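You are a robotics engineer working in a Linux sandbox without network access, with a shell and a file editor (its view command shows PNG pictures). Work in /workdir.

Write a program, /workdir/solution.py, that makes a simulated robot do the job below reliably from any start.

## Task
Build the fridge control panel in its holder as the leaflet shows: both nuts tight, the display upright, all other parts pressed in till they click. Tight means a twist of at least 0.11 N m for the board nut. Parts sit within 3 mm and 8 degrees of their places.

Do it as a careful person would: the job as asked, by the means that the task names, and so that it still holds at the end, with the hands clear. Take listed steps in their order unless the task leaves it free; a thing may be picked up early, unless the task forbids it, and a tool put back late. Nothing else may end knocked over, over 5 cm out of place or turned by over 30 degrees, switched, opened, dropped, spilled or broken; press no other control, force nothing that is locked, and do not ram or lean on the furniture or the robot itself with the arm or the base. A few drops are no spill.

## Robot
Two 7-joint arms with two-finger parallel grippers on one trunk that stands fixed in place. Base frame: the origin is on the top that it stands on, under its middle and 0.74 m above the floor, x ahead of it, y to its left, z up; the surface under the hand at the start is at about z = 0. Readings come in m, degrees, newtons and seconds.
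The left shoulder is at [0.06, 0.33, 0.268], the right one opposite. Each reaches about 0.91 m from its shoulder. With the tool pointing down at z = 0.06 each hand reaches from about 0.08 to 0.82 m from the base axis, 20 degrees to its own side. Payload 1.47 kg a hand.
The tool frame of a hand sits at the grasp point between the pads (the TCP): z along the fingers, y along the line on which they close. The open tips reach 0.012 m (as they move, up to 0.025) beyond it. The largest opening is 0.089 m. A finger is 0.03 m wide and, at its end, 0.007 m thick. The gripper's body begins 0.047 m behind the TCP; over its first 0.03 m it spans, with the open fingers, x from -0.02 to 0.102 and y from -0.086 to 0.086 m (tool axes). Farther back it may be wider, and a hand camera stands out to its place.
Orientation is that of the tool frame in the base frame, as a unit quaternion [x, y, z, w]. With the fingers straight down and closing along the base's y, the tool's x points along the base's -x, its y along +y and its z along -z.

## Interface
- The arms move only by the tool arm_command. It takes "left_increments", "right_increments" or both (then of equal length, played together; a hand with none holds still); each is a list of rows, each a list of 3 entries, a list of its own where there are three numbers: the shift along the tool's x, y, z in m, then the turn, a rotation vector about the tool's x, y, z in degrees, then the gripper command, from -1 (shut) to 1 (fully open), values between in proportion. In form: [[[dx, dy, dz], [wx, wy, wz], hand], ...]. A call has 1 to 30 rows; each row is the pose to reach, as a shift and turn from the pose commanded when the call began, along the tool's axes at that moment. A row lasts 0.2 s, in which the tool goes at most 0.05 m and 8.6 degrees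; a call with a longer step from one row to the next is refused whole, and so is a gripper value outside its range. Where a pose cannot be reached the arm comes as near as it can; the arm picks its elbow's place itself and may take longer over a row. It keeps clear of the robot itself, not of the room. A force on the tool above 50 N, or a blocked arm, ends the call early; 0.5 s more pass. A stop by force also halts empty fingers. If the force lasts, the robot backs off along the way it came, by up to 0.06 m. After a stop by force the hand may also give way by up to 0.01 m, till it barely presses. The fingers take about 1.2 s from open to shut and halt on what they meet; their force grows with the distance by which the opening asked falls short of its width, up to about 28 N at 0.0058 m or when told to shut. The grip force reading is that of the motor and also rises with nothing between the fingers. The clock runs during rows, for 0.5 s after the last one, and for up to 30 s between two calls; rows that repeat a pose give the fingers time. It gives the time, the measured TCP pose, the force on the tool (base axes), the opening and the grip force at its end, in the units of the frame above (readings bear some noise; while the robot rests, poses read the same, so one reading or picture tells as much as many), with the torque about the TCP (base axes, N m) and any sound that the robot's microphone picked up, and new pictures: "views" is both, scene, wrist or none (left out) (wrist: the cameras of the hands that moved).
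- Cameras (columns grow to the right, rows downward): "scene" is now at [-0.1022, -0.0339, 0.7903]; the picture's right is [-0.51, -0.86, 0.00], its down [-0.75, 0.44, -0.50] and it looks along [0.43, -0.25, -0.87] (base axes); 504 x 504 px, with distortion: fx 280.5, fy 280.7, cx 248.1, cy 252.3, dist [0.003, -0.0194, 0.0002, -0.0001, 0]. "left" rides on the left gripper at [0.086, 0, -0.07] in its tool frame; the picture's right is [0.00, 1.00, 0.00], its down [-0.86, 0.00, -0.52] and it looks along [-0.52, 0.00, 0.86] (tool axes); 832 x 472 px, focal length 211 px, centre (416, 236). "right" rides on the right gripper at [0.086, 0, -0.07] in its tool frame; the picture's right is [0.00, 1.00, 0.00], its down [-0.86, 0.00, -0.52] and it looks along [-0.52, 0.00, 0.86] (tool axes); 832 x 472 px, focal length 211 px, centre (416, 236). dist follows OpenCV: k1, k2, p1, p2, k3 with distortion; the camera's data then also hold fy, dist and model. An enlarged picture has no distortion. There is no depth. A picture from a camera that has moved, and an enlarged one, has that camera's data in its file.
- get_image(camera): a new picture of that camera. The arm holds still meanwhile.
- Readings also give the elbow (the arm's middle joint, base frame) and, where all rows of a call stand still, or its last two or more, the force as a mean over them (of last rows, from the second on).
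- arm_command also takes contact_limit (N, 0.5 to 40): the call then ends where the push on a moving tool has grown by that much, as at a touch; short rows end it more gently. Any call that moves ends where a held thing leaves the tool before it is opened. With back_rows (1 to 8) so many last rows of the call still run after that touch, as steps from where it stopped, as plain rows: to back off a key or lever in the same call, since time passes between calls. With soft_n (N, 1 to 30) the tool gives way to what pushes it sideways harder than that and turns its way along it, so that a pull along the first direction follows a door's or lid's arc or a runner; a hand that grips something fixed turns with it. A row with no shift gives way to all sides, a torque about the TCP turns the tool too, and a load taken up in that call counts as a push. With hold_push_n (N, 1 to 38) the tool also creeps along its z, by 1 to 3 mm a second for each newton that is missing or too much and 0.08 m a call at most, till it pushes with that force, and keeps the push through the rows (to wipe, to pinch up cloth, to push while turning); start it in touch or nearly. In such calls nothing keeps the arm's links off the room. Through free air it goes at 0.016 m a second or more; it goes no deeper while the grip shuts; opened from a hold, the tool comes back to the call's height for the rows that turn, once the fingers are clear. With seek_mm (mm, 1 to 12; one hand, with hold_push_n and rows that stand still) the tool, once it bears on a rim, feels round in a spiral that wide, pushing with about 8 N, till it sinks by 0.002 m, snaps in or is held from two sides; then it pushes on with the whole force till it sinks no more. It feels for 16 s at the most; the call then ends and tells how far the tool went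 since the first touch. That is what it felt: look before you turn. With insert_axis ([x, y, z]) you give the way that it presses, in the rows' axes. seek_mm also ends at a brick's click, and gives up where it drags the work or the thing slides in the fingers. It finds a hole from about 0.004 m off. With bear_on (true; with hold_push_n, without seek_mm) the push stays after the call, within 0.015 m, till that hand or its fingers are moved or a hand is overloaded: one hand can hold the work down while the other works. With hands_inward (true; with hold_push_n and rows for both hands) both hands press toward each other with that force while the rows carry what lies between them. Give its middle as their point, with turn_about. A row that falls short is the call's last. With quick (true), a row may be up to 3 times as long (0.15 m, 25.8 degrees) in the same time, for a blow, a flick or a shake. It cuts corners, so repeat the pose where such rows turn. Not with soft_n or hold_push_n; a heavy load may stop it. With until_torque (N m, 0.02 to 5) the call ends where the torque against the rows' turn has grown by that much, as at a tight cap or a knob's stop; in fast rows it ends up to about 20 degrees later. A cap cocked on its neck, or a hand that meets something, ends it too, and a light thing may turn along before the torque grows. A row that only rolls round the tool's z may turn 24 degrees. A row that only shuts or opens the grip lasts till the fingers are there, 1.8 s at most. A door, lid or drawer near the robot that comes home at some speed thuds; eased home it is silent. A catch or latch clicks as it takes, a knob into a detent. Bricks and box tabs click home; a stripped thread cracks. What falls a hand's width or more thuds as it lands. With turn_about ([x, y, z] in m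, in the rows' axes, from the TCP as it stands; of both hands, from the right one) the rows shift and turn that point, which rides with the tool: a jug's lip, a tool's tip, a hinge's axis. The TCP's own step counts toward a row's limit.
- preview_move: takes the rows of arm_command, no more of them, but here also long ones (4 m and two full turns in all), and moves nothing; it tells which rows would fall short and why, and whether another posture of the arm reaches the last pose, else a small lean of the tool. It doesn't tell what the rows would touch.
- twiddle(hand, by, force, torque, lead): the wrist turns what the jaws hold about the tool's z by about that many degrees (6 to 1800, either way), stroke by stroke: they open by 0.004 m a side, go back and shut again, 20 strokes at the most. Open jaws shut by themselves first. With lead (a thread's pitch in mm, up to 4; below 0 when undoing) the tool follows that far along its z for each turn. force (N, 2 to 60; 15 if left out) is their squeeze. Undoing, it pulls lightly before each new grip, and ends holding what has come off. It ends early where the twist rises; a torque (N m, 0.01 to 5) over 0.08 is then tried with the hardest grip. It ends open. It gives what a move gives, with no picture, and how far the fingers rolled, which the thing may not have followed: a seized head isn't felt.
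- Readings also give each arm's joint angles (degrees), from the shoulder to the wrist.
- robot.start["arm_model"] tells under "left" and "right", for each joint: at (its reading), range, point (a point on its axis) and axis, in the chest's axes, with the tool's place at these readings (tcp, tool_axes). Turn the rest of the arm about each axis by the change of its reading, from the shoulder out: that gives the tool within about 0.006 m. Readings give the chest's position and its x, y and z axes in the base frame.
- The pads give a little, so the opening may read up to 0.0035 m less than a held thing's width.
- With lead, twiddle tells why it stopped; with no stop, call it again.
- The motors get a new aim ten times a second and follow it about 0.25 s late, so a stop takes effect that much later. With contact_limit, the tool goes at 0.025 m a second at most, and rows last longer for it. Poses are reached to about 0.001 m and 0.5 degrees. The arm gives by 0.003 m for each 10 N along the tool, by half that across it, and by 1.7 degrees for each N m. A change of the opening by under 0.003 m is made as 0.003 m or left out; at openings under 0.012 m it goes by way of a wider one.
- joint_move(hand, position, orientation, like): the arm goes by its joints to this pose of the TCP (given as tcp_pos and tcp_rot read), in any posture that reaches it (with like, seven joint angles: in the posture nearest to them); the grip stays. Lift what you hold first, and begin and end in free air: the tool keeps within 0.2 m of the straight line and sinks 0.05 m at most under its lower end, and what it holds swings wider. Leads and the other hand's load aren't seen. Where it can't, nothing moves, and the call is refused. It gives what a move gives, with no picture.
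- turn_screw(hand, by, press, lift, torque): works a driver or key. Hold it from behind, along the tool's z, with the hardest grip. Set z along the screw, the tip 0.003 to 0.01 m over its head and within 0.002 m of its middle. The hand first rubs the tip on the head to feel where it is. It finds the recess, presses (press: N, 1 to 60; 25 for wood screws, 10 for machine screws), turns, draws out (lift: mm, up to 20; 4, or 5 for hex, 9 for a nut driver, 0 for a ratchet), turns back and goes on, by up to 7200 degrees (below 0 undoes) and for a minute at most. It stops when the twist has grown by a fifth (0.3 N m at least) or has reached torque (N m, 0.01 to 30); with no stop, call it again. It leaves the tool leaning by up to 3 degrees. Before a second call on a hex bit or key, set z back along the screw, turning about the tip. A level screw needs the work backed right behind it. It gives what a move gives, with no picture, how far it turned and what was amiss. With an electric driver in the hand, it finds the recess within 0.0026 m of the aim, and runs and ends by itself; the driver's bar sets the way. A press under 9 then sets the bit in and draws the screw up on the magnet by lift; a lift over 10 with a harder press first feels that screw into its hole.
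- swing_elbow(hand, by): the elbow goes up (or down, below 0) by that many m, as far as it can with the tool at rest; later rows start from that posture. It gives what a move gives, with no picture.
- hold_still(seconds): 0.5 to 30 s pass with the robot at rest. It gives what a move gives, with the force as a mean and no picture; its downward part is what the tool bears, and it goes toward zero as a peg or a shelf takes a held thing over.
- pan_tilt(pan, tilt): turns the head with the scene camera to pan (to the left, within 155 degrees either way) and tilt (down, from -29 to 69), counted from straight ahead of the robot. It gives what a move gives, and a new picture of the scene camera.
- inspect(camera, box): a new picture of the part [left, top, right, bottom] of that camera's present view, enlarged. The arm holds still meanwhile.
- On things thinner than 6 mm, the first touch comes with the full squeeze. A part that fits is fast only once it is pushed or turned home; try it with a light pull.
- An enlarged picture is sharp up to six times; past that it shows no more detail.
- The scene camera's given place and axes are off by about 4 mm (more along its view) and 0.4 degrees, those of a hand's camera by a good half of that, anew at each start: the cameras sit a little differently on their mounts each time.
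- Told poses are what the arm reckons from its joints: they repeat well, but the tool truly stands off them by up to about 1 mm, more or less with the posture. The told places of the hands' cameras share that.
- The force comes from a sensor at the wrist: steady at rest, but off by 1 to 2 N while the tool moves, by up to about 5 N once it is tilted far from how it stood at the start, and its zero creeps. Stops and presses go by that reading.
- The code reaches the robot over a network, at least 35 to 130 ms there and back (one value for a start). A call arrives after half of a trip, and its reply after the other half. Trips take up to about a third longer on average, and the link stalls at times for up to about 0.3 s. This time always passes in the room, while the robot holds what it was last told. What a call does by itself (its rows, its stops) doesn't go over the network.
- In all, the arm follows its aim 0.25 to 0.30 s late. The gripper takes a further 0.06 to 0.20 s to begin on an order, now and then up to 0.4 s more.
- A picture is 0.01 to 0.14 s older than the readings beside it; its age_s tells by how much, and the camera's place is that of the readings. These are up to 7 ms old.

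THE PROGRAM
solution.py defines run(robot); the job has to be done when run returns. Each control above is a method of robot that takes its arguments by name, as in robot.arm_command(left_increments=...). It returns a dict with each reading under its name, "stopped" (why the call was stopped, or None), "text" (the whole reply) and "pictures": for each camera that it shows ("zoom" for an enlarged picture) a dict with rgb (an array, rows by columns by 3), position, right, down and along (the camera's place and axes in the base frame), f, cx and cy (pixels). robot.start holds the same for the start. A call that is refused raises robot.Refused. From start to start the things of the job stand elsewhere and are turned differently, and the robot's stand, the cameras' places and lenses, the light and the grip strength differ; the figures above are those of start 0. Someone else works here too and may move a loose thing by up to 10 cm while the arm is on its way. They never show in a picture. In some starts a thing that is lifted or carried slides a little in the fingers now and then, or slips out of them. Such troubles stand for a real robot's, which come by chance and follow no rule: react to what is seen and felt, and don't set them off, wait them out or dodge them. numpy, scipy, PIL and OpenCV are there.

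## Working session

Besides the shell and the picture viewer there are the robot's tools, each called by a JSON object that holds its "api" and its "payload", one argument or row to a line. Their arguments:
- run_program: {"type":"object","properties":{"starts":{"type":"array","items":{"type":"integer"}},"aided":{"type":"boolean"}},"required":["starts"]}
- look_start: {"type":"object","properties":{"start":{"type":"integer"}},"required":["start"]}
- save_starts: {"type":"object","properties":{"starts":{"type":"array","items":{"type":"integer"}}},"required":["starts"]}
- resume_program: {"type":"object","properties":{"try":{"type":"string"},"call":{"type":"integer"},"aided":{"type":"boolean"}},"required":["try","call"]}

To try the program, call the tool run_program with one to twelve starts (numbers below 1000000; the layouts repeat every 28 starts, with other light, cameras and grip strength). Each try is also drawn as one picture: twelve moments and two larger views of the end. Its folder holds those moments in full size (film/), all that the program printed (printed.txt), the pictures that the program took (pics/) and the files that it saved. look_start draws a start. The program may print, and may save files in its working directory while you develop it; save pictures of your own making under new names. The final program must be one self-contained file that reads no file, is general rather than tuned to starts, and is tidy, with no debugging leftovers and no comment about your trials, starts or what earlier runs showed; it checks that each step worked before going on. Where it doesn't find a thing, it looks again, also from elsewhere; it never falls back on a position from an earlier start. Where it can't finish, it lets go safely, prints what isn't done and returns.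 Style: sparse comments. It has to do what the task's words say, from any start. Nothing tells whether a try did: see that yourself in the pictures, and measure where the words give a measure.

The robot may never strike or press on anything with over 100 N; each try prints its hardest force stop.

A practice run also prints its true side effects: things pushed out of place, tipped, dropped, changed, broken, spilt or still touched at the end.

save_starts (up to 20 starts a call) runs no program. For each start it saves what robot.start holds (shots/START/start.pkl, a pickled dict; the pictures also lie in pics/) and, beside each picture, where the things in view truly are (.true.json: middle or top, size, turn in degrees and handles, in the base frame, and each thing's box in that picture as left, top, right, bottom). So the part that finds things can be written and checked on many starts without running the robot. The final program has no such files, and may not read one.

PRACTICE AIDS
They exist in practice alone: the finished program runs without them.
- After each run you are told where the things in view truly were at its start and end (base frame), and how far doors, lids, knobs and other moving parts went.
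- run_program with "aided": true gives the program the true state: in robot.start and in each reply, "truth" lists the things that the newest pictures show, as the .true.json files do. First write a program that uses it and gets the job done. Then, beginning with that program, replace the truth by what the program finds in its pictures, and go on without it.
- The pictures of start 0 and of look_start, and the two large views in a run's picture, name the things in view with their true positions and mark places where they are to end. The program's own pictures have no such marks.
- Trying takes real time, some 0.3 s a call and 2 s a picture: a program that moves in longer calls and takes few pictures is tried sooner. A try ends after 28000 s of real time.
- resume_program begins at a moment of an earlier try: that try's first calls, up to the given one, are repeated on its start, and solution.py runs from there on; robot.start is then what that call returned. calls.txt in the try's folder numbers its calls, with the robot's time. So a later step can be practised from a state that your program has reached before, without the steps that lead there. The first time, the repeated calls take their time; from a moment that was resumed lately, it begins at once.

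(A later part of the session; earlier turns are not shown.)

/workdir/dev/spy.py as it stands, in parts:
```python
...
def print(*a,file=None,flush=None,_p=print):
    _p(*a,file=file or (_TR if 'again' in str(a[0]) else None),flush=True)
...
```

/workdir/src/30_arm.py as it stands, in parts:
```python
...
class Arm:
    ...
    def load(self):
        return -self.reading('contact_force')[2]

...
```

```bash
cd /workdir && cat dev/around.sh; cat dev/st.py | head -60; python dev/st.py 032 cap; python dev/st.py 032 nut,buzz,rela,disp,fuse
```

```text
#!/bin/bash
# around.sh run pattern before after [nth]
n=$(grep -n "$2" /workdir/runs/$1/trace.txt | sed -n "${5:-1}p" | cut -d: -f1); sed -n "$((n-$3)),$((n+$4))p" /workdir/runs/$1/trace.txt | sed -E 's/ +/ /g; s/ r\[-?0\. -?0\. -?0\.\]//; s/ TRUE err/ e/; s/ m0.60//; s/ tilt0.0//; s/ t[0-9]+ / /; s/fit (measure_)?//; s/\[ /[/g' | cut -c1-150
# insertion statistics: st.py runprefix... [kind]
import sys,glob,re
kinds=sys.argv[-1].split(',')
for pre in sys.argv[1:-1]:
  for d in sorted(glob.glob(f'runs/{pre}*')):
    out=[];cur=None
    for l in open(d+'/trace.txt'):
        m=re.search(r'take == (.*?) (right|left)',l)
        if m: cur=[m[1][:4]]; out.append(cur) if any(k in m[1] for k in kinds) else None
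        if cur is None: continue
        m=re.search(r'fit aim .* s([\d.]+) .* d\[(.*?)\]',l)
        if m: cur.append('p('+','.join(m[2].split()[:2])+')')
        m=re.search(r'sink (-?[\d.]+) of (\d+)',l)
        if m and int(m[2]) in (10,11,13,15,18) and len(cur)>=1 and 'seen' in cur: cur.append(m[1])
        if 'measure_hold' in l and 'seen' not in cur: cur.append('seen')
        if 'HEARD snap' in l: cur.append('SNAP'); cur=None
        elif 'RAISE' in l: cur.append('X'); cur=None
        elif 'best sight' in l: cur=None
    print(d[5:],' | '.join(' '.join(x for x in c if x!='seen') for c in out if len(c)>1))
032_start113 oran X | oran p(-0.1,1.2) 1.9 SNAP | blue p(0.6,1.1) 7.2 2.6 SNAP | gree p(-0.4,1.1) 2.3 SNAP
032_start114 oran p(0.9,-0.2) 2.1 SNAP | blue p(0.6,-0.3) 2.1 SNAP | gree p(0.4,-0.3) 4.5 6.1 2.6 SNAP
032_start116 oran X | oran p(0.1,0.1) 6.6 7.5 6.6 6.5 7.1 7.2 X | oran p(0.9,0.1) 5.0 2.1 SNAP | blue p(0.5,0.2) 1.5 SNAP | gree p(0.3,0.2) 2.5 SNAP
032_start118 oran p(0.4,0.6) 2.5 SNAP | blue p(0.2,0.8) 2.7 SNAP | gree p(0.9,1.) 2.2 SNAP
032_start124 oran p(-0.6,0.) 1.5 SNAP | blue p(-0.7,0.) 5.5 1.8 SNAP | gree p(-0.6,-0.) 2.1 SNAP
032_start128 oran p(0.2,0.8) 5.2 6.6 2.0 SNAP | blue p(-0.3,0.8) 6.0 6.1 2.6 SNAP | gree p(0.2,1.) 6.9 6.0 6.3 7.4 6.6 2.0 SNAP
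032_start129 oran p(-0.8,-0.3) 6.6 6.5 2.2 SNAP | blue p(-1.1,-0.4) 7.5 6.5 2.0 SNAP | gree p(-0.6,-0.5) 2.2 SNAP
032_start130 oran p(-0.2,0.7) 6.6 2.3 SNAP | blue p(-0.5,0.7) 2.0 SNAP | gree p(0.2,0.7) 2.1 SNAP
032_start132 oran p(1.1,0.7) 7.0 5.9 8.0 1.6 SNAP | blue p(0.6,0.9) 5.3 7.0 7.1 2.2 SNAP | gree p(0.3,1.1) 2.5 SNAP
032_start133 oran p(0.2,0.9) 1.5 SNAP | blue p(0.,0.9) 7.1 5.5 3.1 SNAP | gree p(0.4,0.9) 6.4 5.4 2.2 SNAP
032_start139 oran p(0.3,-0.6) 2.2 SNAP | blue p(0.6,-0.4) 5.1 5.3 7.2 1.3 SNAP | gree p(0.3,-0.5) 1.3 SNAP
032_start163 oran p(0.4,0.9) 7.1 7.1 6.8 1.7 SNAP | blue p(-0.5,1.2) 1.7 SNAP | gree p(-0.6,1.1) 6.4 6.6 6.8 7.0 7.3 6.2 X | gree p(-0.4,1.1) 6.1 2.3 SNAP
032_start113 nut p(-0.3,0.2) 5.4 | nut p(0.1,-0.9) 6.4 | fuse 4.5 -0.4 0.6 -0.6 8.2 SNAP | buzz 2.5 SNAP | rela 3.1 SNAP | disp 2.5 SNAP
032_start114 nut p(-1.4,-0.7) 6.3 | nut p(-1.5,-0.2) 6.3 | fuse 6.4 7.7 SNAP | buzz 2.6 SNAP | rela 2.6 SNAP | disp 6.2 4.1 SNAP
032_start116 nut p(-0.7,-0.) 6.0 | nut p(-0.4,-0.2) 6.9 | fuse 5.5 7.7 SNAP | buzz -0.2 SNAP | rela 6.5 7.0 3.9 SNAP | disp 2.7 SNAP
032_start118 nut p(-0.1,-0.6) 6.1 | nut p(-0.7,-0.5) 7.0 | fuse 4.9 9.2 SNAP | buzz 4.9 5.6 6.0 3.1 SNAP | rela 1.6 SNAP | disp 5.8 5.7 6.7 2.7 SNAP
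032_start124 nut p(-0.1,0.6) 6.8 | nut p(0.2,-0.1) 6.5 | fuse 4.5 7.1 SNAP | buzz 2.4 SNAP | rela 2.6 SNAP | disp 2.6 SNAP
032_start128 nut p(1.4,-0.5) 11.6 6.5 | nut p(0.3,-1.1) 5.6 | fuse 4.5 0.0 -0.2 -0.2 8.3 SNAP | buzz 3.3 SNAP | rela 3.4 SNAP | disp 2.1 SNAP
032_start129 nut p(0.7,0.2) 6.1 | nut p(1.5,-1.1) 6.2 | fuse 5.4 8.8 SNAP | buzz 2.2 SNAP | rela 2.4 SNAP | disp 2.3 SNAP
032_start130 nut p(0.9,0.4) 10.9 11.4 10.7 5.8 | nut p(0.7,-1.1) 6.5 | fuse 5.1 0.0 -0.3 -0.2 7.3 SNAP | buzz 2.4 SNAP | rela 2.6 SNAP | disp 3.5 SNAP
032_start132 nut p(-0.2,-0.7) 5.8 | nut p(0.,-0.9) 12.3 6.2 | fuse 5.0 8.9 SNAP | buzz 3.0 SNAP | rela 6.0 3.4 SNAP | disp 3.3 SNAP
032_start133 nut p(0.1,-1.) 10.1 6.2 | nut p(0.1,-1.1) 6.9 | fuse 4.8 8.3 SNAP | buzz 5.8 5.6 3.0 X | buzz 5.7 5.7 4.8 6.6 6.2 3.2 X | buzz 2.7 X | buzz 3.2 X | buzz 5.4 3.1 SNAP | rela 2.9 SNAP | disp 2.7 SNAP
032_start139 nut p(0.1,0.6) 7.1 | nut p(0.1,0.8) 6.6 | fuse 4.7 -0.6 -0.4 0.5 9.1 SNAP | buzz X | buzz 0.9 X | buzz 2.1 SNAP | rela 3.6 SNAP | disp 3.2 SNAP
032_start163 nut p(0.5,-0.7) 6.1 | nut p(0.6,-0.8) 5.6 | fuse 3.7 8.6 SNAP | buzz 2.9 SNAP | rela 2.9 SNAP | disp 5.3 5.6 4.9 3.0 SNAP
```

```bash
cd /workdir && bash dev/around.sh 032_start133 "does not click" 45 12 1
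```

```text
 331 measure_hold nut s0.00 hold[0.3 -0. 28.6] e[0.8 -0.2 -0.8] yaw0.0 tilt0 z[0.042, 0.053]
 331 base board s0.67 n85 d[0.9 -0.3 0. ] r[0. 0. -0.1] e[0.4 -1.3 0. ] yaw-0.0 tilt0 z[0.026, 0.052]
 335 sink 6.9 of 15 F[0.2 -0.5 0. ]
 395 stroke 18 0.1 False sum 1008 Mz 0.02 ([0.031, 0.042], 0, 104.0)
 452 stroke 6 0.1 False sum 2016 Mz 0.02 ([0.029, 0.04], 0, 176.0)
 463 stroke 6 0.1 True sum 2160 Mz 0.01 ([0.029, 0.04], 0, 52.0)
 468 stroke 2 0.18 True sum 2196 Mz 0.0 ([0.029, 0.04], 0, 50.0)
 473 stroke 2 0.18 True sum 2232 Mz 0.01 ([0.029, 0.04], 0, 49.0)
 482 sink 5.3 of 17 F[-0.1 -0.4 0.1]
 482 touch 1.3
 482 screw None
 484 refine nut s0.77 n84 d[-1.7 1.2 0. ] e[0.8 -0.2 0. ] yaw0.0 tilt0 z[0.029, 0.04]
 488 best sight fuse s0.97 n96 d[1.4 -0.4 0. ] e[0.8 -0.8 -0.2] yaw-0.1 tilt9 z[0.012, 0.019]
 490 sink -0.2 of 18 F[0. -0.3 -0.3]
 493 take == fuse right g0,0,13 o6.4 lean25 q[43. 29. -5. 101. -9. 74. 157.]
 496 measure_hold fuse s0.00 hold[-12.2 -0. 26. ] e[1.5 -0.6 -0.1] yaw0.1 tilt5 z[0.064, 0.071]
 496 base board s0.93 n139 d[-0.6 -0.1 0. ] r[0. 0. 0.1] e[1.4 -0.8 0. ] yaw0.1 tilt0 z[0.026, 0.052]
 499 measure_hold fuse s0.00 hold[-12.2 -0. 26. ] e[1.1 -0.2 0.1] yaw-0.0 tilt5 z[0.047, 0.054]
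 499 base board s0.93 n117 d[0.4 -0.3 0. ] e[1.1 -1.1 0. ] yaw0.1 tilt0 z[0.026, 0.052]
 502 sink 4.8 of 13 F[-0.3 -0.1 0. ]
 507 base board s0.85 n302 d[-0.9 0.4 0. ] r[0. 0. -0.1] e[0.5 0.8 0. ] yaw-0.0 tilt0 z[0.026, 0.052]
 507 refine fuse s0.99 n96 d[0.1 -0.4 0. ] e[0.6 0.3 0. ] yaw-0.2 tilt5 z[0.039, 0.046]
 513 sink 8.3 of 15 F[-0.2 -0.5 0.3]
 513 touch 4.3
 515 HEARD snap
 516 push True ((12, 20, 28, 37),)
 518 refine fuse s0.97 n77 d[-0.1 0.3 0. ] e[1.4 1.1 0. ] yaw0.5 tilt28 z[0.034, 0.042]
 522 best sight buzzer s0.96 n70 d[1.1 -0. 0. ] e[0.7 0. -0.5] yaw0.0 tilt0 z[0.0, 0.017]
 524 sink -0.7 of 18 F[-0.1 -0.2 -0.1]
 527 take == buzzer right g0,0,13 o16.0 lean0 q[28. -13. -16. 154. -6. 38. 92.]
 529 measure_hold buzzer s0.00 hold[0.1 -0.1 33.3] e[1.1 -0.6 0.2] yaw0.0 tilt0 z[0.063, 0.081]
 529 base board s0.95 n233 d[0.4 -0. 0. ] r[0. 0. 0.1] e[0.5 0.4 0. ] yaw0.1 tilt0 z[0.026, 0.052]
 531 measure_hold buzzer s0.00 hold[0.1 -0.1 33.3] e[1.2 -0.5 0.3] yaw0.0 tilt0 z[0.038, 0.055]
 531 base board s0.94 n177 d[0.1 0.1 0. ] r[0. 0. -0.] e[0.6 0.3 0. ] yaw0.0 tilt0 z[0.026, 0.052]
 534 sink 5.8 of 10 F[-0.5 -0.4 0.2]
 537 measure_hold buzzer s0.00 hold[0.1 -0.1 33.3] e[0.8 -0.2 0.4] yaw0.0 tilt0 z[0.038, 0.055]
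 537 base board s0.94 n175 d[-0.3 0.1 0. ] r[0. 0. -0.] e[0.7 0.6 0. ] yaw0.0 tilt0 z[0.026, 0.052]
 540 sink 5.6 of 10 F[-0.2 -0.2 -0.1]
 543 measure_hold buzzer s0.00 hold[0.1 -0.1 33.3] e[1.5 -0.2 -0.2] yaw0.0 tilt0 z[0.037, 0.054]
 543 base board s0.94 n174 d[0.2 0.1 0. ] r[0. 0. -0.] e[0.8 -0.6 0. ] yaw-0.0 tilt0 z[0.026, 0.052]
 547 sink 3.0 of 10 F[-0.3 -0.2 0.3]
 550 push False ((9, 16),)
 557 sink 4.8 of 12 F[-0.2 -0.3 0.4]
 557 touch 0.8
 562 push False ((12, 20, 28, 37),)
 562 RAISE Misfit the buzzer does not click
Trying again: the buzzer does not click.
 566 best sight buzzer s0.80 n52 d[0.2 -1.1 0. ] e[1. -0.7 0.5] yaw0.0 tilt0 z[0.03, 0.047]
 570 sink -0.1 of 18 F[0.2 0.1 -0.1]
 574 take == buzzer right g0,0,13 o15.7 lean0 q[30. -22. -0. 162. 0. 39. 119.]
 576 measure_hold buzzer s0.00 hold[-0.8 -0. 33.2] e[1.3 -0.6 0.4] yaw0.0 tilt0 z[0.064, 0.081]
 576 base board s0.96 n231 d[-0. 0.1 0. ] e[0.8 0.4 0. ] yaw0.0 tilt0 z[0.026, 0.052]
 580 measure_hold buzzer s0.00 hold[-0.8 -0. 33.2] e[0.8 -0.6 0.1] yaw0.0 tilt0 z[0.038, 0.056]
 580 base board s0.95 n171 d[-0.3 -0.3 0. ] r[0. 0. -0.] e[0.5 0.7 0. ] yaw-0.0 tilt0 z[0.026, 0.052]
 583 sink 5.7 of 10 F[0.2 -0.3 0. ]
 587 measure_hold buzzer s0.00 hold[-0.8 -0. 33.2] e[1.3 0. 0.5] yaw0.0 tilt0 z[0.038, 0.055]
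 587 base board s0.94 n174 d[-0.2 0. 0. ] e[0.6 0.9 0. ] yaw-0.0 tilt0 z[0.026, 0.052]
 591 sink 5.7 of 10 F[-0.2 -0.2 -0.2]
```

```bash
cd /workdir && bash dev/around.sh 032_start133 "does not click" 0 95 1 | grep -vE "base board" ; cat runs/032_start133/printed.txt | tail -20; sed -n 540,565p runs/032_start133/calls.txt | cut -c1-250
```

```text
 562 RAISE Misfit the buzzer does not click
Trying again: the buzzer does not click.
 566 best sight buzzer s0.80 n52 d[0.2 -1.1 0. ] e[1. -0.7 0.5] yaw0.0 tilt0 z[0.03, 0.047]
 570 sink -0.1 of 18 F[0.2 0.1 -0.1]
 574 take == buzzer right g0,0,13 o15.7 lean0 q[30. -22. -0. 162. 0. 39. 119.]
 576 measure_hold buzzer s0.00 hold[-0.8 -0. 33.2] e[1.3 -0.6 0.4] yaw0.0 tilt0 z[0.064, 0.081]
 580 measure_hold buzzer s0.00 hold[-0.8 -0. 33.2] e[0.8 -0.6 0.1] yaw0.0 tilt0 z[0.038, 0.056]
 583 sink 5.7 of 10 F[0.2 -0.3 0. ]
 587 measure_hold buzzer s0.00 hold[-0.8 -0. 33.2] e[1.3 0. 0.5] yaw0.0 tilt0 z[0.038, 0.055]
 591 sink 5.7 of 10 F[-0.2 -0.2 -0.2]
 596 measure_hold buzzer s0.00 hold[-0.8 -0. 33.2] e[1.3 -0.1 -0.1] yaw0.0 tilt1 z[0.037, 0.055]
 600 sink 4.8 of 10 F[0. 0. -0.3]
 606 measure_hold buzzer s0.00 hold[-0.8 -0. 33.2] e[0.8 -0.4 -0.2] yaw0.0 tilt1 z[0.037, 0.054]
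 612 sink 6.6 of 10 F[0.4 0. 0.2]
 616 measure_hold buzzer s0.00 hold[-0.8 -0. 33.2] e[0.9 -0.8 0.3] yaw0.0 tilt1 z[0.038, 0.056]
 619 sink 6.2 of 10 F[-0.1 -0.3 0.1]
 623 measure_hold buzzer s0.00 hold[-0.8 -0. 33.2] e[1.2 0.2 0.2] yaw0.0 tilt1 z[0.037, 0.055]
 626 sink 3.2 of 10 F[0.3 -0.5 0.3]
 629 push False ((9, 16),)
 639 sink 5.9 of 12 F[-0.2 -0.2 0.5]
 639 touch 1.9
 644 push False ((12, 20, 28, 37),)
 644 RAISE Misfit the buzzer does not click
Trying again: the buzzer does not click.
 648 best sight buzzer s0.86 n57 d[-0.4 -0.4 0. ] e[0.3 -0.3 0.5] yaw0.0 tilt0 z[0.03, 0.047]
 652 sink 0.2 of 18 F[0.3 -0.2 -0.1]
 656 take == buzzer right g0,0,13 o15.7 lean0 q[29. -21. 0. 162. 0. 39. 119.]
 658 measure_hold buzzer s0.00 hold[0. -0. 33.1] e[1. -0.2 0.1] yaw0.0 tilt0 z[0.063, 0.08]
 661 measure_hold buzzer s0.00 hold[0. -0. 33.1] e[0.8 -0.8 0.2] yaw0.0 tilt0 z[0.038, 0.055]
 665 sink 2.7 of 10 F[0.2 -0.2 0.1]
 668 push False ((9, 16),)
 678 sink 5.8 of 12 F[0.1 -0.3 0.3]
 678 touch 1.8
 683 push False ((12, 20, 28, 37),)
 683 RAISE Misfit the buzzer does not click
Trying again: the buzzer does not click.
 687 best sight buzzer s0.90 n56 d[-0.3 -0.7 0. ] e[1.3 -0.8 0.5] yaw0.0 tilt0 z[0.03, 0.047]
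 689 sink 0.3 of 18 F[0.2 0. -0.2]
 693 take == buzzer right g0,0,13 o15.7 lean0 q[29. -21. 1. 162. 0. 39. 120.]
 695 measure_hold buzzer s0.00 hold[-0.6 -0. 33.3] e[1.3 -0.3 -0. ] yaw0.0 tilt0 z[0.063, 0.08]
 699 measure_hold buzzer s0.00 hold[-0.6 -0. 33.3] e[0.8 -0.5 0.3] yaw0.0 tilt0 z[0.038, 0.055]
 705 sink 3.2 of 10 F[0.3 -0.2 0.5]
 708 push False ((9, 16),)
 715 sink 5.3 of 12 F[0.3 0. 0.2]
 715 touch 1.3
 720 push False ((12, 20, 28, 37),)
 720 RAISE Misfit the buzzer does not click
Trying again: the buzzer does not click.
 724 best sight buzzer s0.76 n58 d[0. -0.6 0. ] e[0.6 -1.4 0.5] yaw0.0 tilt0 z[0.03, 0.047]
 726 sink -0.1 of 18 F[0.6 -0.2 -0.1]
 730 take == buzzer right g0,0,13 o15.7 lean0 q[29. -21. 1. 162. 0. 40. 120.]
 732 measure_hold buzzer s0.00 hold[-0. -0. 32.6] e[0.3 -0.7 -0.3] yaw0.0 tilt0 z[0.064, 0.081]
 737 measure_hold buzzer s0.00 hold[-0. -0. 32.6] e[0.3 -0.4 -0.4] yaw0.0 tilt0 z[0.038, 0.055]
 740 sink 5.4 of 10 F[0.1 0. 0.2]
 744 measure_hold buzzer s0.00 hold[-0. -0. 32.6] e[1. -0.9 0.2] yaw0.0 tilt0 z[0.037, 0.055]
 748 sink 3.1 of 10 F[-0.2 0.1 0.4]
 751 push False ((9, 16),)
 759 sink 5.8 of 12 F[-0.1 -0.1 0. ]
 759 touch 1.8
 761 HEARD snap
 762 push True ((12, 20, 28, 37),)
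 764 refine buzzer s0.80 n51 d[0.2 1. 0. ] e[0.7 1.2 -0.5] yaw0.0 tilt0 z[0.029, 0.046]
 769 best sight relay s0.92 n136 d[1.2 -0.2 0. ] e[1.5 -0.7 0. ] yaw0.6 tilt0 z[0.0, 0.018]
 773 sink 0.5 of 18 F[0.3 -0.1 -0.5]
 776 take == relay right g0,0,13 o19.9 lean0 q[47. 15. 12. 122. -5. 44. 146.]
 779 measure_hold relay s0.00 hold[-0.8 -0.2 33.1] e[1.2 -0.8 -0.2] yaw-0.3 tilt0 z[0.064, 0.082]
 783 measure_hold relay s0.00 hold[-0.8 -0.2 33.1] e[1.4 -0.5 -0.4] yaw-0.2 tilt0 z[0.038, 0.056]
 787 sink 2.9 of 10 F[0. -0.4 -0.3]
 790 push False ((9, 16),)
 798 sink 5.5 of 12 F[0.4 -0.3 0.4]
 798 touch 1.5
 801 HEARD snap
 802 push True ((12, 20, 28, 37),)
 804 refine relay s0.67 n104 d[-0.3 -0.4 0. ] e[0.5 -0.5 0. ] yaw1.0 tilt0 z[0.029, 0.047]
 811 best sight display s0.90 m1.00 n196 d[0.4 -0.1 0. ] e[-0. -0.2 0. ] yaw0.4 tilt0 z[0.0, 0.018]
 814 sink 0.2 of 18 F[0.6 -0.2 -0.5]
 817 take == display right g0,0,13 o24.1 lean0 q[110. -20. -27. 159. 166. -40. 123.]
 820 measure_hold display s0.00 hold[-0.3 0. 33. ] e[0.5 -0.6 -0.1] yaw-0.2 tilt0 z[0.064, 0.082]
 822 measure_hold display s0.00 hold[-0.3 0. 33. ] e[0.9 -0.5 -0.3] yaw0.2 tilt0 z[0.038, 0.056]
The panel is built.
540 938.3 s arm_command
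541 939.3 s arm_command
542 940.2 s arm_command
543 940.4 s inspect
544 941.3 s arm_command
545 942.2 s arm_command
546 944.9 s arm_command
547 945.9 s arm_command
548 947.8 s arm_command
549 949.7 s arm_command
550 950.8 s arm_command
551 952.9 s arm_command
552 954.4 s arm_command
553 956.1 s arm_command
554 957.0 s joint_move
555 958.4 s arm_command
556 960.9 s arm_command
557 962.1 s arm_command
558 964.0 s arm_command
559 965.9 s arm_command
560 967.7 s arm_command
561 969.6 s arm_command
562 970.5 s arm_command
563 971.8 s arm_command
564 975.1 s arm_command
565 976.1 s joint_move
```

```bash
cd /workdir && cat dev/rp.py | head -50; cat dev/logwrap.py; ls runs/032_start133 | head
```

```text
# replay helper: B,L=replay('019_start2') runs prepare() on the logged replies; view(B,L,k) gives the view of call k
from common import *
class Fake:
    class Refused(Exception): pass
    def __init__(s,L): s.L=L; s.start=L[0][2]; s.k=0
    def __getattr__(s,n):
        def g(**kw):
            if n=='inspect':
                s.k+=1
                while s.L[s.k][0]!='inspect': s.k+=1
                last=[r for _,_,r in s.L[:s.k] if 'right_tcp_pos' in r][-1]
                return {**last,**s.L[s.k][2]}
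            j=s.k+1
            while s.L[j][0]!='inspect': j+=1
            return {**[r for _,_,r in s.L[:j] if 'right_tcp_pos' in r][-1],'stopped':None}
        return g
def replay(d):
    f=f'/tmp/rp_{d}.pkl'; L=loadlog('/workdir/runs/'+d)
    for c,p in L[0][2]['pictures'].items():
        if 'rgb' not in p: p['rgb']=np.asarray(Image.open(glob.glob(f'/workdir/runs/{d}/pics/*_{c}.png')[0]).convert('RGB')) if glob.glob(f'/workdir/runs/{d}/pics/*_{c}.png') else np.zeros((472,832,3),np.uint8)
    B=Builder(Fake(L)); B.go=lambda *a:None
    B.prepare()
    return B,L
def view(B,L,k):
    while L[k][0]!='inspect': k-=1
    B.link.readings.update([r for _,_,r in L[:k] if 'right_tcp_pos' in r][-1])
    return getattr(B,L[k][1]['camera']).view(L[k][2]['pictures']['zoom'])
def truth(L,k,name):
    return [t for t in [r for _,_,r in L[:k+1] if r.get('truth')][-1]['truth'] if t['name']==name]
class Logged:
    def __init__(s,robot):
        s._r=robot; s.start=robot.start; s.Refused=robot.Refused; s.log=[('start',{},s._strip(robot.start))]
    def _strip(s,r):
        o={k:v for k,v in r.items() if k!='pictures'}
        o['pictures']={c:{a:b for a,b in p.items() if a!='rgb'} for c,p in (r.get('pictures') or {}).items()}
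        return o
    def __getattr__(s,n):
        f=getattr(s._r,n)
        def g(**kw):
            try: r=f(**kw)
            except s.Refused as e:
                s.log.append((n,kw,{'refused':str(e)})); raise
            s.log.append((n,kw,s._strip(r))); return r
        return g
_run=run
def run(robot):
    import pickle
    L=Logged(robot)
    try: _run(L)
    finally: pickle.dump(L.log,open('log.pkl','wb'))
calls.txt
ex.pkl
film
film.png
log.pkl
pics
printed.txt
solution.py
trace.txt
```

```bash
cd /workdir && cat > dev/pf.py <<'E'
# push forces: pf.py runprefix
import sys,glob,pickle,numpy as np
for d in sorted(glob.glob(f'runs/{sys.argv[1]}*')):
    L=pickle.load(open(d+'/log.pkl','rb')); out=[]; prev=None
    for k,(n,kw,r) in enumerate(L):
        if 'hold_push_n' in kw and 'refused' not in r:
            if 'hold_push_n' not in L[k-1][1]:
                p=[x for _,_,x in L[:k] if 'right_tcp_pos' in x][-1]; z0=p['right_tcp_pos'][2]; out.append(f'| {k}')
            out.append(f"{kw['hold_push_n']}:{r['right_contact_force'][2]:.0f}"+(f"/{(z0-r['right_tcp_pos'][2])*1e3:.0f}" if len(sys.argv)>2 else '')+('*' if r.get('heard') else ''))
    print(d[5:],' '.join(out))
E
python dev/pf.py 032_start133 z; python dev/pf.py 032;  python dev/pf.py 031
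```

```text
032_start133 | 514 12:12/2 20:21/5* | 548 9:9/0 16:16/0 | 558 12:13/0 20:20/1 28:28/1 37:36/1 | 627 9:8/0 16:16/0 | 640 12:12/0 20:21/1 28:27/1 37:35/1 | 666 9:9/0 16:16/0 | 679 12:10/0 20:20/1 28:28/1 37:36/1 | 706 9:9/0 16:16/0 | 716 12:13/1 20:19/1 28:28/1 37:36/1 | 749 9:8/0 16:16/0 | 760 12:10/0 20:20/1* | 788 9:8/0 16:16/0 | 799 12:12/0 20:20/0 28:29/2* | 827 9:9/0 16:15/0 | 837 12:12/0 20:22/1* | 871 9:6/0 16:14/0 | 884 12:11/1* | 906 9:10/1* | 948 9:8/1* | 988 9:11/1*
032_start113 | 457 12:10* | 494 9:8 16:17* | 525 9:10 16:18 | 535 12:10 20:20 28:28* | 578 9:8 16:16 | 588 12:13 20:20 28:26* | 623 9:8 16:15 | 636 12:12 20:21* | 722 9:9* | 755 9:11* | 780 9:9*
032_start114 | 438 12:13 20:20* | 462 9:9 16:15 | 474 12:9 20:20* | 501 9:8 16:15 | 511 12:13 20:20 28:30* | 547 9:10 16:16 | 559 12:11 20:22 28:28* | 592 9:8 16:14* | 615 9:8* | 656 9:11* | 712 9:11*
032_start116 | 502 12:8* | 541 9:8 16:16 | 552 12:13 20:19* | 597 9:9 16:18 | 608 12:12 20:20* | 634 9:7 16:17 | 645 12:13 20:20 28:30* | 673 9:9 16:16* | 882 9:10* | 924 9:10* | 946 9:10*
032_start118 | 425 12:13 20:20* | 498 9:8 16:16 | 511 12:14 20:19* | 536 9:8 16:16 | 549 12:13 20:20 28:28* | 603 9:8 16:16 | 613 12:13 20:19 28:29* | 639 9:9 16:16 | 652 12:12 20:20* | 677 9:9* | 704 9:10* | 729 9:11*
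032_start124 | 459 12:12* | 482 9:10 16:15 | 492 12:12 20:20* | 516 9:8 16:16 | 526 12:13 20:20 28:26* | 556 9:10 16:16 | 566 12:13 20:20 28:28* | 595 9:9 16:13 | 606 12:11 20:20* | 631 9:10* | 677 9:8 16:15* | 703 9:8*
032_start128 | 522 12:7* | 573 9:10 16:18 | 586 12:12 20:20 28:28* | 612 9:8 16:16 | 622 12:13 20:20 28:30* | 654 9:10 16:16 | 665 12:12 20:20 28:30* | 697 9:8 16:14 | 710 12:13 20:22* | 757 9:9* | 811 9:11* | 870 9:10*
032_start129 | 440 12:14 20:20* | 469 9:8 16:16* | 503 9:10 16:15 | 513 12:13 20:19* | 562 9:10 16:16 | 572 12:12 20:20 28:27* | 601 9:6 16:15* | 663 9:8* | 702 9:9* | 750 9:9*
032_start130 | 515 12:7* | 537 9:10 16:17 | 548 12:10 20:20* | 594 9:10 16:17 | 606 12:13 20:20 28:28* | 636 9:10 16:15 | 646 12:12 20:20 28:28* | 674 9:8 16:15* | 708 9:10* | 738 9:9* | 766 9:9*
032_start132 | 447 12:14 20:22* | 472 9:7 16:15 | 485 12:12 20:20* | 520 9:10 16:15 | 530 12:12 20:20 28:28* | 558 9:9 16:14 | 568 12:12 20:20* | 597 9:7 16:19 | 607 12:12 20:20* | 657 9:9* | 712 9:9* | 750 9:9*
032_start133 | 514 12:12 20:21* | 548 9:9 16:16 | 558 12:13 20:20 28:28 37:36 | 627 9:8 16:16 | 640 12:12 20:21 28:27 37:35 | 666 9:9 16:16 | 679 12:10 20:20 28:28 37:36 | 706 9:9 16:16 | 716 12:13 20:19 28:28 37:36 | 749 9:8 16:16 | 760 12:10 20:20* | 788 9:8 16:16 | 799 12:12 20:20 28:29* | 827 9:9 16:15 | 837 12:12 20:22* | 871 9:6 16:14 | 884 12:11* | 906 9:10* | 948 9:8* | 988 9:11*
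032_start139 | 456 12:14 20:18 28:28 37:28* | 541 9:7 16:15 | 552 12:10 20:20 28:28 37:36 | 643 9:9 16:15* | 674 9:9 16:16 | 687 12:11 20:20 28:27* | 725 9:9 16:16 | 735 12:11 20:20 28:28* | 762 9:7* | 812 9:11* | 884 9:10* | 922 9:8*
032_start163 | 445 12:12 20:20* | 473 9:10 16:15 | 483 12:12 20:20 28:28* | 509 9:8 16:16 | 522 12:12 20:20 28:28* | 701 9:9 16:16 | 712 12:14* | 741 9:8 16:15* | 806 9:11* | 851 9:9* | 968 9:8*
031_start101 | 505 12:12 20:20* | 530 9:8 16:15 | 540 12:13 20:20 28:28* | 579 9:8 16:15 | 589 12:13 20:22 28:28* | 629 9:10 16:16 | 641 12:13 20:20* | 693 9:7 16:15 | 704 12:12 20:20 28:28* | 771 9:10* | 875 9:9* | 937 9:9*
031_start108 | 429 12:10 20:19* | 462 9:5 16:17 | 473 12:12 20:20 28:29* | 516 9:9 16:16 | 526 12:13 20:19 28:27* | 568 9:9 16:17 | 581 12:12 20:20 28:28* | 613 9:8 16:17* | 652 9:8 16:16* | 713 9:9 16:15* | 775 9:9 16:15*
031_start110 | 511 12:12 20:20* | 538 9:10 16:18* | 564 9:10 16:15 | 575 12:13 20:20 28:26* | 602 9:9 16:17 | 613 12:11 20:20 28:28* | 642 9:8 16:17 | 652 12:12 20:20* | 677 9:8* | 713 9:8* | 742 9:7 16:14 | 791 9:8*
031_start117 | 428 12:14 20:21* | 448 9:9 16:18 | 459 12:12 20:21* | 500 9:10 16:16 | 510 12:12 20:21* | 557 9:9 16:14 | 569 12:13 20:20 28:28* | 614 9:8 16:13 | 626 12:13 20:19* | 690 9:8* | 736 9:9* | 782 9:10*
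031_start122 | 486 12:7* | 512 9:10 16:15* | 554 9:9 16:16 | 565 12:13 20:20 28:27* | 608 9:9 16:14 | 618 12:14 20:21 28:27* | 678 9:8 16:17 | 688 12:13 20:19* | 715 9:10* | 773 9:10* | 823 9:9*
031_start123 | 446 12:10* | 471 9:10 16:17* | 512 9:8 16:16 | 522 12:12 20:19 28:28* | 567 9:9 16:14 | 580 12:11 20:18 28:28* | 611 9:8 16:14 | 622 12:11 20:20* | 649 9:9* | 772 9:10* | 891 9:9*
031_start127 | 452 12:11 20:21* | 474 9:10 16:16 | 485 12:14 20:20* | 512 9:10 16:16 | 524 12:12 20:20 28:29* | 552 9:8 16:14 | 565 12:14 20:21 28:28* | 593 9:8 16:16* | 638 9:11* | 682 9:9 16:16* | 714 9:10*
031_start134 | 458 12:14 20:20* | 503 9:8 16:16 | 514 12:13 20:19 28:28* | 554 9:8 16:16 | 564 12:13 20:21* | 606 9:10 16:16 | 616 12:13 20:22* | 645 9:8 16:14* | 674 9:12* | 723 9:12* | 746 9:8*
031_start135 | 436 12:13 20:19* | 472 9:9 16:13 | 485 12:12 20:20 28:27* | 512 9:9 16:17 | 523 12:10 20:19 28:28* | 549 9:8 16:16 | 559 12:13 20:20 28:27* | 649 9:8 16:15* | 739 9:8* | 929 9:9 16:15* | 988 9:8 16:14*
031_start87 | 510 12:9* | 541 9:7 16:16* | 566 9:8 16:16 | 576 12:12 20:20 28:28* | 624 9:8 16:16 | 634 12:13 20:21 28:30* | 662 9:8 16:14* | 719 9:10* | 748 9:9* | 787 9:8*
031_start91 | 477 12:9* | 515 9:13* | 576 9:9 16:17 | 586 12:11 20:22* | 614 9:8 16:16* | 642 9:11 16:15 | 654 12:12 20:21* | 689 9:8* | 732 9:9* | 756 9:9*
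031_start98 | 559 12:9 20:19* | 585 9:8 16:16 | 595 12:14 20:21* | 616 9:10 16:16 | 626 12:13 20:20 28:29* | 652 9:9 16:14 | 665 12:13 20:21* | 693 9:11 16:17* | 752 9:10* | 816 9:10* | 858 9:8 16:16 | 903 9:7*
```

```bash
cd /workdir && cat > dev/pg.py <<'E'
import sys,pickle,numpy as np
np.set_printoptions(precision=1,suppress=True,linewidth=200)
d=sys.argv[1]; name=sys.argv[2]; a,b=map(int,sys.argv[3:5])
L=pickle.load(open(f'runs/{d}/log.pkl','rb'))
for k in range(a,b):
    n,kw,r=L[k]
    if r.get('truth'):
        T={t['name']:t for t in r['truth']}
        if k==a or 0: print(list(T))
        bs=[t for nm,t in T.items() if 'board' in nm and 'rest' not in nm and 'nut' not in nm]
        for nm,t in T.items():
            if name in nm and bs:
                print(k,nm,(np.array(t.get('middle',t.get('top')))-np.array(bs[0].get('middle',bs[0].get('top'))))*1e3,{x:t[x] for x in t if x not in('name','box','middle')}, np.array(bs[0]['middle'])*1e3)
    if 'hold_push_n' in kw: print(k,'  push',kw['hold_push_n'],np.array(r['right_contact_force']),np.array(r['right_tcp_pos'])*1e3,np.array(r['right_moment'])*100,r.get('heard'))
E
python dev/pg.py 032_start133 buzz 540 766 | cut -c1-220 | awk 'NR<200' | grep -vE "size.*XXX" | head -70
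```

```text
['circuit board', 'board nut', 'fuse', 'relay', 'buzzer', 'number display', 'panel cover', 'orange key cap', 'blue key cap', 'green key cap', 'panel back plate', 'board rest', 'fuse rest', 'leaflet', 'dishcloth']Traceback (most recent call last):
  File "/workdir/dev/pg.py", line 13, in <module>
    print(k,nm,(np.array(t.get('middle',t.get('top')))-np.array(bs[0].get('middle',bs[0].get('top'))))*1e3,{x:t[x] for x in t if x not in('name','box','middle')}, np.array(bs[0]['middle'])*1e3)
                ~~~~~~~~~~~~~~~~~~~~~~~~~~~~~~~~~~~~~~^~~~~~~~~~~~~~~~~~~~~~~~~~~~~~~~~~~~~~~~~~~~~~~
TypeError: unsupported operand type(s) for -: 'NoneType' and 'NoneType'
```

```bash
cd /workdir && python - <<'E'
import pickle
L=pickle.load(open('runs/032_start133/log.pkl','rb'))
for t in L[543][2]['truth'][:6]: print(t)
E
```

```text
{'name': 'circuit board', 'centre': [0.317, -0.215, 0.039], 'size': [0.3, 0.042, 0.026], 'yaw': -90.0, 'tilt': 0, 'foot_top_z': [0.026, 0.052]}
{'name': 'board nut', 'centre': [0.316, -0.077, 0.034], 'size': [0.02, 0.019, 0.011], 'yaw': 48.0, 'tilt': 0, 'foot_top_z': [0.029, 0.04]}
{'name': 'board nut', 'centre': [0.316, -0.353, 0.034], 'size': [0.02, 0.019, 0.011], 'yaw': 44.0, 'tilt': 180, 'foot_top_z': [0.029, 0.04]}
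{'name': 'fuse', 'centre': [0.317, -0.117, 0.038], 'size': [0.032, 0.006, 0.006], 'yaw': -90.0, 'tilt': 28, 'foot_top_z': [0.034, 0.042]}
{'name': 'relay', 'centre': [0.315, 0.09, 0.009], 'size': [0.02, 0.02, 0.018], 'yaw': 5.0, 'tilt': 0, 'foot_top_z': [0.0, 0.018]}
{'name': 'buzzer', 'centre': [0.317, -0.183, 0.046], 'size': [0.016, 0.016, 0.017], 'yaw': 141.0, 'tilt': 0, 'foot_top_z': [0.037, 0.054]}
```

```bash
cd /workdir && cat > dev/pg.py <<'E'
import sys,pickle,numpy as np
np.set_printoptions(precision=1,suppress=True,linewidth=200)
d=sys.argv[1]; name=sys.argv[2]; a,b=map(int,sys.argv[3:5])
L=pickle.load(open(f'runs/{d}/log.pkl','rb')); last=None
for k in range(a,b):
    n,kw,r=L[k]
    if r.get('truth'):
        bs=[t for t in r['truth'] if t['name']=='circuit board']
        for t in r['truth']:
            if name in t['name'] and bs and t['foot_top_z'][0]<.034:
                s=f"{t['name']} {(np.array(t['centre'])-bs[0]['centre'])[:2]*1e3} yaw{t['yaw']} tilt{t['tilt']} z{t['foot_top_z']} board {bs[0]['centre']}"
                if s!=last: print(k,s)
                last=s
    if 'hold_push_n' in kw and (kw['hold_push_n'] in(16,37) or r.get('heard')): print(k,'  push',kw['hold_push_n'],np.array(r['right_contact_force']),np.array(r['right_tcp_pos'])*1e3,np.array(r['right_moment'])*100,r.get('heard'))
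E
python dev/pg.py 032_start133 buzz 540 766; python dev/pg.py 032_start139 buzz 480 650
```

```text
540 buzzer [ 1. 32.] yaw141.0 tilt0 z[0.033, 0.05] board [0.317, -0.215, 0.039]
546 buzzer [ 0. 32.] yaw142.0 tilt0 z[0.03, 0.048] board [0.317, -0.216, 0.039]
548 buzzer [ 0. 32.] yaw142.0 tilt0 z[0.03, 0.047] board [0.317, -0.216, 0.039]
549   push 16 [-5.6 -1.6 15.6] [ 317.7 -184.3   63.8] [-6. 17.  2.] None
556 buzzer [ 0. 32.] yaw142.0 tilt0 z[0.03, 0.048] board [0.317, -0.216, 0.039]
558 buzzer [ 1. 32.] yaw142.0 tilt2 z[0.03, 0.048] board [0.317, -0.216, 0.039]
559 buzzer [ 1. 33.] yaw142.0 tilt6 z[0.028, 0.048] board [0.317, -0.216, 0.039]
561   push 37 [-12.6  -8.   36.3] [ 319.7 -182.6   70.5] [-23.  42.   1.] None
562 buzzer [ 0. 33.] yaw142.0 tilt1 z[0.03, 0.048] board [0.317, -0.216, 0.039]
563 buzzer [ 0. 32.] yaw142.0 tilt0 z[0.03, 0.047] board [0.317, -0.216, 0.039]
571 buzzer [ 0. 32.] yaw145.0 tilt0 z[0.03, 0.048] board [0.317, -0.216, 0.039]
582 buzzer [ 0. 33.] yaw145.0 tilt0 z[0.033, 0.05] board [0.317, -0.216, 0.039]
599 buzzer [ 1. 32.] yaw145.0 tilt1 z[0.033, 0.05] board [0.317, -0.216, 0.039]
625 buzzer [ 0. 32.] yaw145.0 tilt1 z[0.03, 0.048] board [0.316, -0.215, 0.039]
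627 buzzer [ 1. 33.] yaw145.0 tilt0 z[0.03, 0.047] board [0.316, -0.215, 0.039]
628   push 16 [-5.  -4.4 16.3] [ 317.4 -183.8   63.7] [-6. 22.  2.] None
629 buzzer [ 1. 32.] yaw145.0 tilt1 z[0.03, 0.048] board [0.316, -0.215, 0.039]
630 buzzer [ 1. 32.] yaw145.0 tilt0 z[0.03, 0.047] board [0.316, -0.215, 0.039]
638 buzzer [ 0. 32.] yaw145.0 tilt0 z[0.03, 0.048] board [0.316, -0.215, 0.039]
639 buzzer [ 1. 32.] yaw145.0 tilt0 z[0.03, 0.048] board [0.316, -0.215, 0.039]
640 buzzer [ 0. 33.] yaw145.0 tilt1 z[0.03, 0.048] board [0.317, -0.215, 0.039]
641 buzzer [ 0. 33.] yaw145.0 tilt7 z[0.028, 0.048] board [0.317, -0.215, 0.039]
642 buzzer [ 1. 33.] yaw145.0 tilt7 z[0.028, 0.048] board [0.317, -0.215, 0.039]
643   push 37 [-9.5 -7.2 34.7] [ 320.7 -182.4   70.5] [-26.  39.   3.] None
644 buzzer [ 0. 33.] yaw145.0 tilt1 z[0.03, 0.048] board [0.317, -0.215, 0.039]
645 buzzer [ 0. 32.] yaw144.0 tilt0 z[0.03, 0.047] board [0.317, -0.215, 0.039]
653 buzzer [ 0. 32.] yaw144.0 tilt0 z[0.03, 0.048] board [0.317, -0.215, 0.039]
664 buzzer [ 0. 32.] yaw144.0 tilt0 z[0.03, 0.047] board [0.317, -0.215, 0.039]
667 buzzer [ 0. 33.] yaw144.0 tilt0 z[0.03, 0.047] board [0.317, -0.215, 0.039]
667   push 16 [-6.1 -3.9 16.5] [ 317.9 -183.    63.7] [-7. 24.  2.] None
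668 buzzer [ 0. 32.] yaw144.0 tilt0 z[0.03, 0.047] board [0.317, -0.215, 0.039]
678 buzzer [ 0. 32.] yaw144.0 tilt0 z[0.03, 0.048] board [0.317, -0.215, 0.039]
679 buzzer [ 0. 32.] yaw144.0 tilt1 z[0.03, 0.048] board [0.317, -0.215, 0.039]
680 buzzer [ 1. 33.] yaw144.0 tilt7 z[0.028, 0.048] board [0.317, -0.215, 0.039]
681 buzzer [ 1. 33.] yaw144.0 tilt6 z[0.028, 0.048] board [0.317, -0.215, 0.039]
682   push 37 [-10.8  -9.2  35.7] [ 319.8 -182.9   70.7] [-29.  37.   3.] None
683 buzzer [ 0. 33.] yaw144.0 tilt1 z[0.03, 0.048] board [0.317, -0.215, 0.039]
684 buzzer [-1. 32.] yaw144.0 tilt0 z[0.03, 0.047] board [0.317, -0.215, 0.039]
690 buzzer [ 0. 32.] yaw144.0 tilt0 z[0.03, 0.047] board [0.317, -0.215, 0.039]
691 buzzer [ 0. 32.] yaw144.0 tilt0 z[0.031, 0.048] board [0.317, -0.215, 0.039]
704 buzzer [ 0. 32.] yaw144.0 tilt0 z[0.03, 0.048] board [0.317, -0.215, 0.039]
706 buzzer [ 0. 32.] yaw144.0 tilt0 z[0.03, 0.047] board [0.317, -0.215, 0.039]
707 buzzer [ 0. 33.] yaw144.0 tilt0 z[0.03, 0.047] board [0.317, -0.215, 0.039]
707   push 16 [-5.9 -3.5 16.4] [ 318.1 -183.6   63.9] [-11.  22.   2.] None
708 buzzer [ 0. 32.] yaw144.0 tilt0 z[0.03, 0.047] board [0.317, -0.215, 0.039]
714 buzzer [ 0. 32.] yaw144.0 tilt0 z[0.03, 0.048] board [0.317, -0.215, 0.039]
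716 buzzer [ 0. 33.] yaw144.0 tilt2 z[0.03, 0.048] board [0.317, -0.215, 0.039]
717 buzzer [ 1. 33.] yaw144.0 tilt6 z[0.029, 0.048] board [0.317, -0.215, 0.039]
718 buzzer [ 1. 33.] yaw144.0 tilt6 z[0.028, 0.048] board [0.317, -0.215, 0.039]
719   push 37 [-12.5  -8.2  36.4] [ 319.3 -182.1   70.5] [-26.  42.   3.] None
720 buzzer [ 0. 33.] yaw144.0 tilt1 z[0.03, 0.048] board [0.317, -0.215, 0.039]
721 buzzer [ 0. 33.] yaw144.0 tilt0 z[0.03, 0.047] board [0.317, -0.215, 0.039]
739 buzzer [ 1. 33.] yaw144.0 tilt0 z[0.033, 0.05] board [0.317, -0.215, 0.039]
746 buzzer [ 0. 33.] yaw144.0 tilt0 z[0.033, 0.05] board [0.317, -0.215, 0.039]
747 buzzer [ 0. 32.] yaw144.0 tilt0 z[0.03, 0.048] board [0.317, -0.215, 0.039]
749 buzzer [ 0. 32.] yaw144.0 tilt0 z[0.03, 0.047] board [0.317, -0.215, 0.039]
750 buzzer [ 0. 33.] yaw144.0 tilt0 z[0.03, 0.047] board [0.317, -0.215, 0.039]
750   push 16 [-6.3 -3.7 16.5] [ 317.7 -183.    63.3] [-12.  27.   3.] None
751 buzzer [ 0. 32.] yaw144.0 tilt0 z[0.03, 0.047] board [0.317, -0.215, 0.039]
758 buzzer [ 0. 32.] yaw144.0 tilt0 z[0.03, 0.048] board [0.317, -0.215, 0.039]
760 buzzer [ 0. 32.] yaw144.0 tilt1 z[0.03, 0.047] board [0.317, -0.215, 0.039]
761 buzzer [ 0. 32.] yaw144.0 tilt3 z[0.029, 0.047] board [0.317, -0.215, 0.039]
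761   push 20 [-5.9 -5.  20. ] [ 318.5 -182.4   70.2] [-13.  25.   2.] snap
762 buzzer [ 0. 32.] yaw144.0 tilt0 z[0.029, 0.046] board [0.317, -0.215, 0.039]
480 buzzer [-194.  103.] yaw13.0 tilt0 z[0.01, 0.028] board [0.315, -0.164, 0.039]
481 buzzer [-194.  103.] yaw13.0 tilt0 z[0.0, 0.017] board [0.315, -0.164, 0.039]
482 buzzer [-195.  103.] yaw13.0 tilt0 z[0.0, 0.017] board [0.315, -0.164, 0.039]
528 buzzer [-109.  185.] yaw104.0 tilt180 z[0.0, 0.017] board [0.314, -0.164, 0.039]
540 buzzer [ 0. 33.] yaw79.0 tilt180 z[0.029, 0.046] board [0.314, -0.164, 0.039]
542   push 16 [-2.9 -2.5 15.4] [ 313.7 -130.6   61.7] [-8.  9. -1.] None
552 buzzer [ 1. 33.] yaw79.0 tilt180 z[0.029, 0.046] board [0.314, -0.164, 0.039]
554 buzzer [ 0. 33.] yaw79.0 tilt180 z[0.029, 0.046] board [0.315, -0.164, 0.039]
555   push 37 [-5.3 -5.4 36.3] [ 314.4 -131.1   70. ] [-18.  20.   3.] None
570 buzzer [ 0. 33.] yaw79.0 tilt180 z[0.033, 0.05] board [0.315, -0.164, 0.039]
573 buzzer [86. 83.] yaw79.0 tilt180 z[0.009, 0.026] board [0.315, -0.164, 0.039]
574 buzzer [86. 83.] yaw79.0 tilt180 z[0.0, 0.017] board [0.315, -0.164, 0.039]
590 buzzer [-35. 232.] yaw149.0 tilt90 z[0.021, 0.04] board [0.315, -0.164, 0.039]
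591 buzzer [-35. 232.] yaw149.0 tilt90 z[0.002, 0.021] board [0.315, -0.164, 0.039]
593 buzzer [-33. 234.] yaw150.0 tilt90 z[-0.001, 0.017] board [0.315, -0.164, 0.039]
607 buzzer [-33. 235.] yaw149.0 tilt90 z[-0.001, 0.018] board [0.315, -0.164, 0.039]
615 buzzer [  5. 271.] yaw-108.0 tilt0 z[0.023, 0.04] board [0.315, -0.164, 0.039]
616 buzzer [  4. 272.] yaw-107.0 tilt0 z[0.003, 0.02] board [0.315, -0.164, 0.039]
617 buzzer [  4. 272.] yaw-107.0 tilt1 z[0.003, 0.02] board [0.315, -0.164, 0.039]
618 buzzer [  4. 271.] yaw-110.0 tilt0 z[0.0, 0.017] board [0.315, -0.164, 0.039]
630 buzzer [  3. 271.] yaw-109.0 tilt0 z[0.0, 0.017] board [0.315, -0.164, 0.039]
641 buzzer [ 0. 32.] yaw-124.0 tilt0 z[0.03, 0.048] board [0.314, -0.164, 0.039]
642 buzzer [ 0. 32.] yaw-124.0 tilt0 z[0.03, 0.047] board [0.314, -0.164, 0.039]
643 buzzer [ 1. 32.] yaw-124.0 tilt0 z[0.03, 0.047] board [0.314, -0.164, 0.039]
644 buzzer [ 0. 32.] yaw-124.0 tilt0 z[0.029, 0.046] board [0.314, -0.164, 0.039]
644   push 16 [-4.  -5.3 14.8] [ 314.7 -130.3   62. ] [-21.  15.  -2.] snap
```

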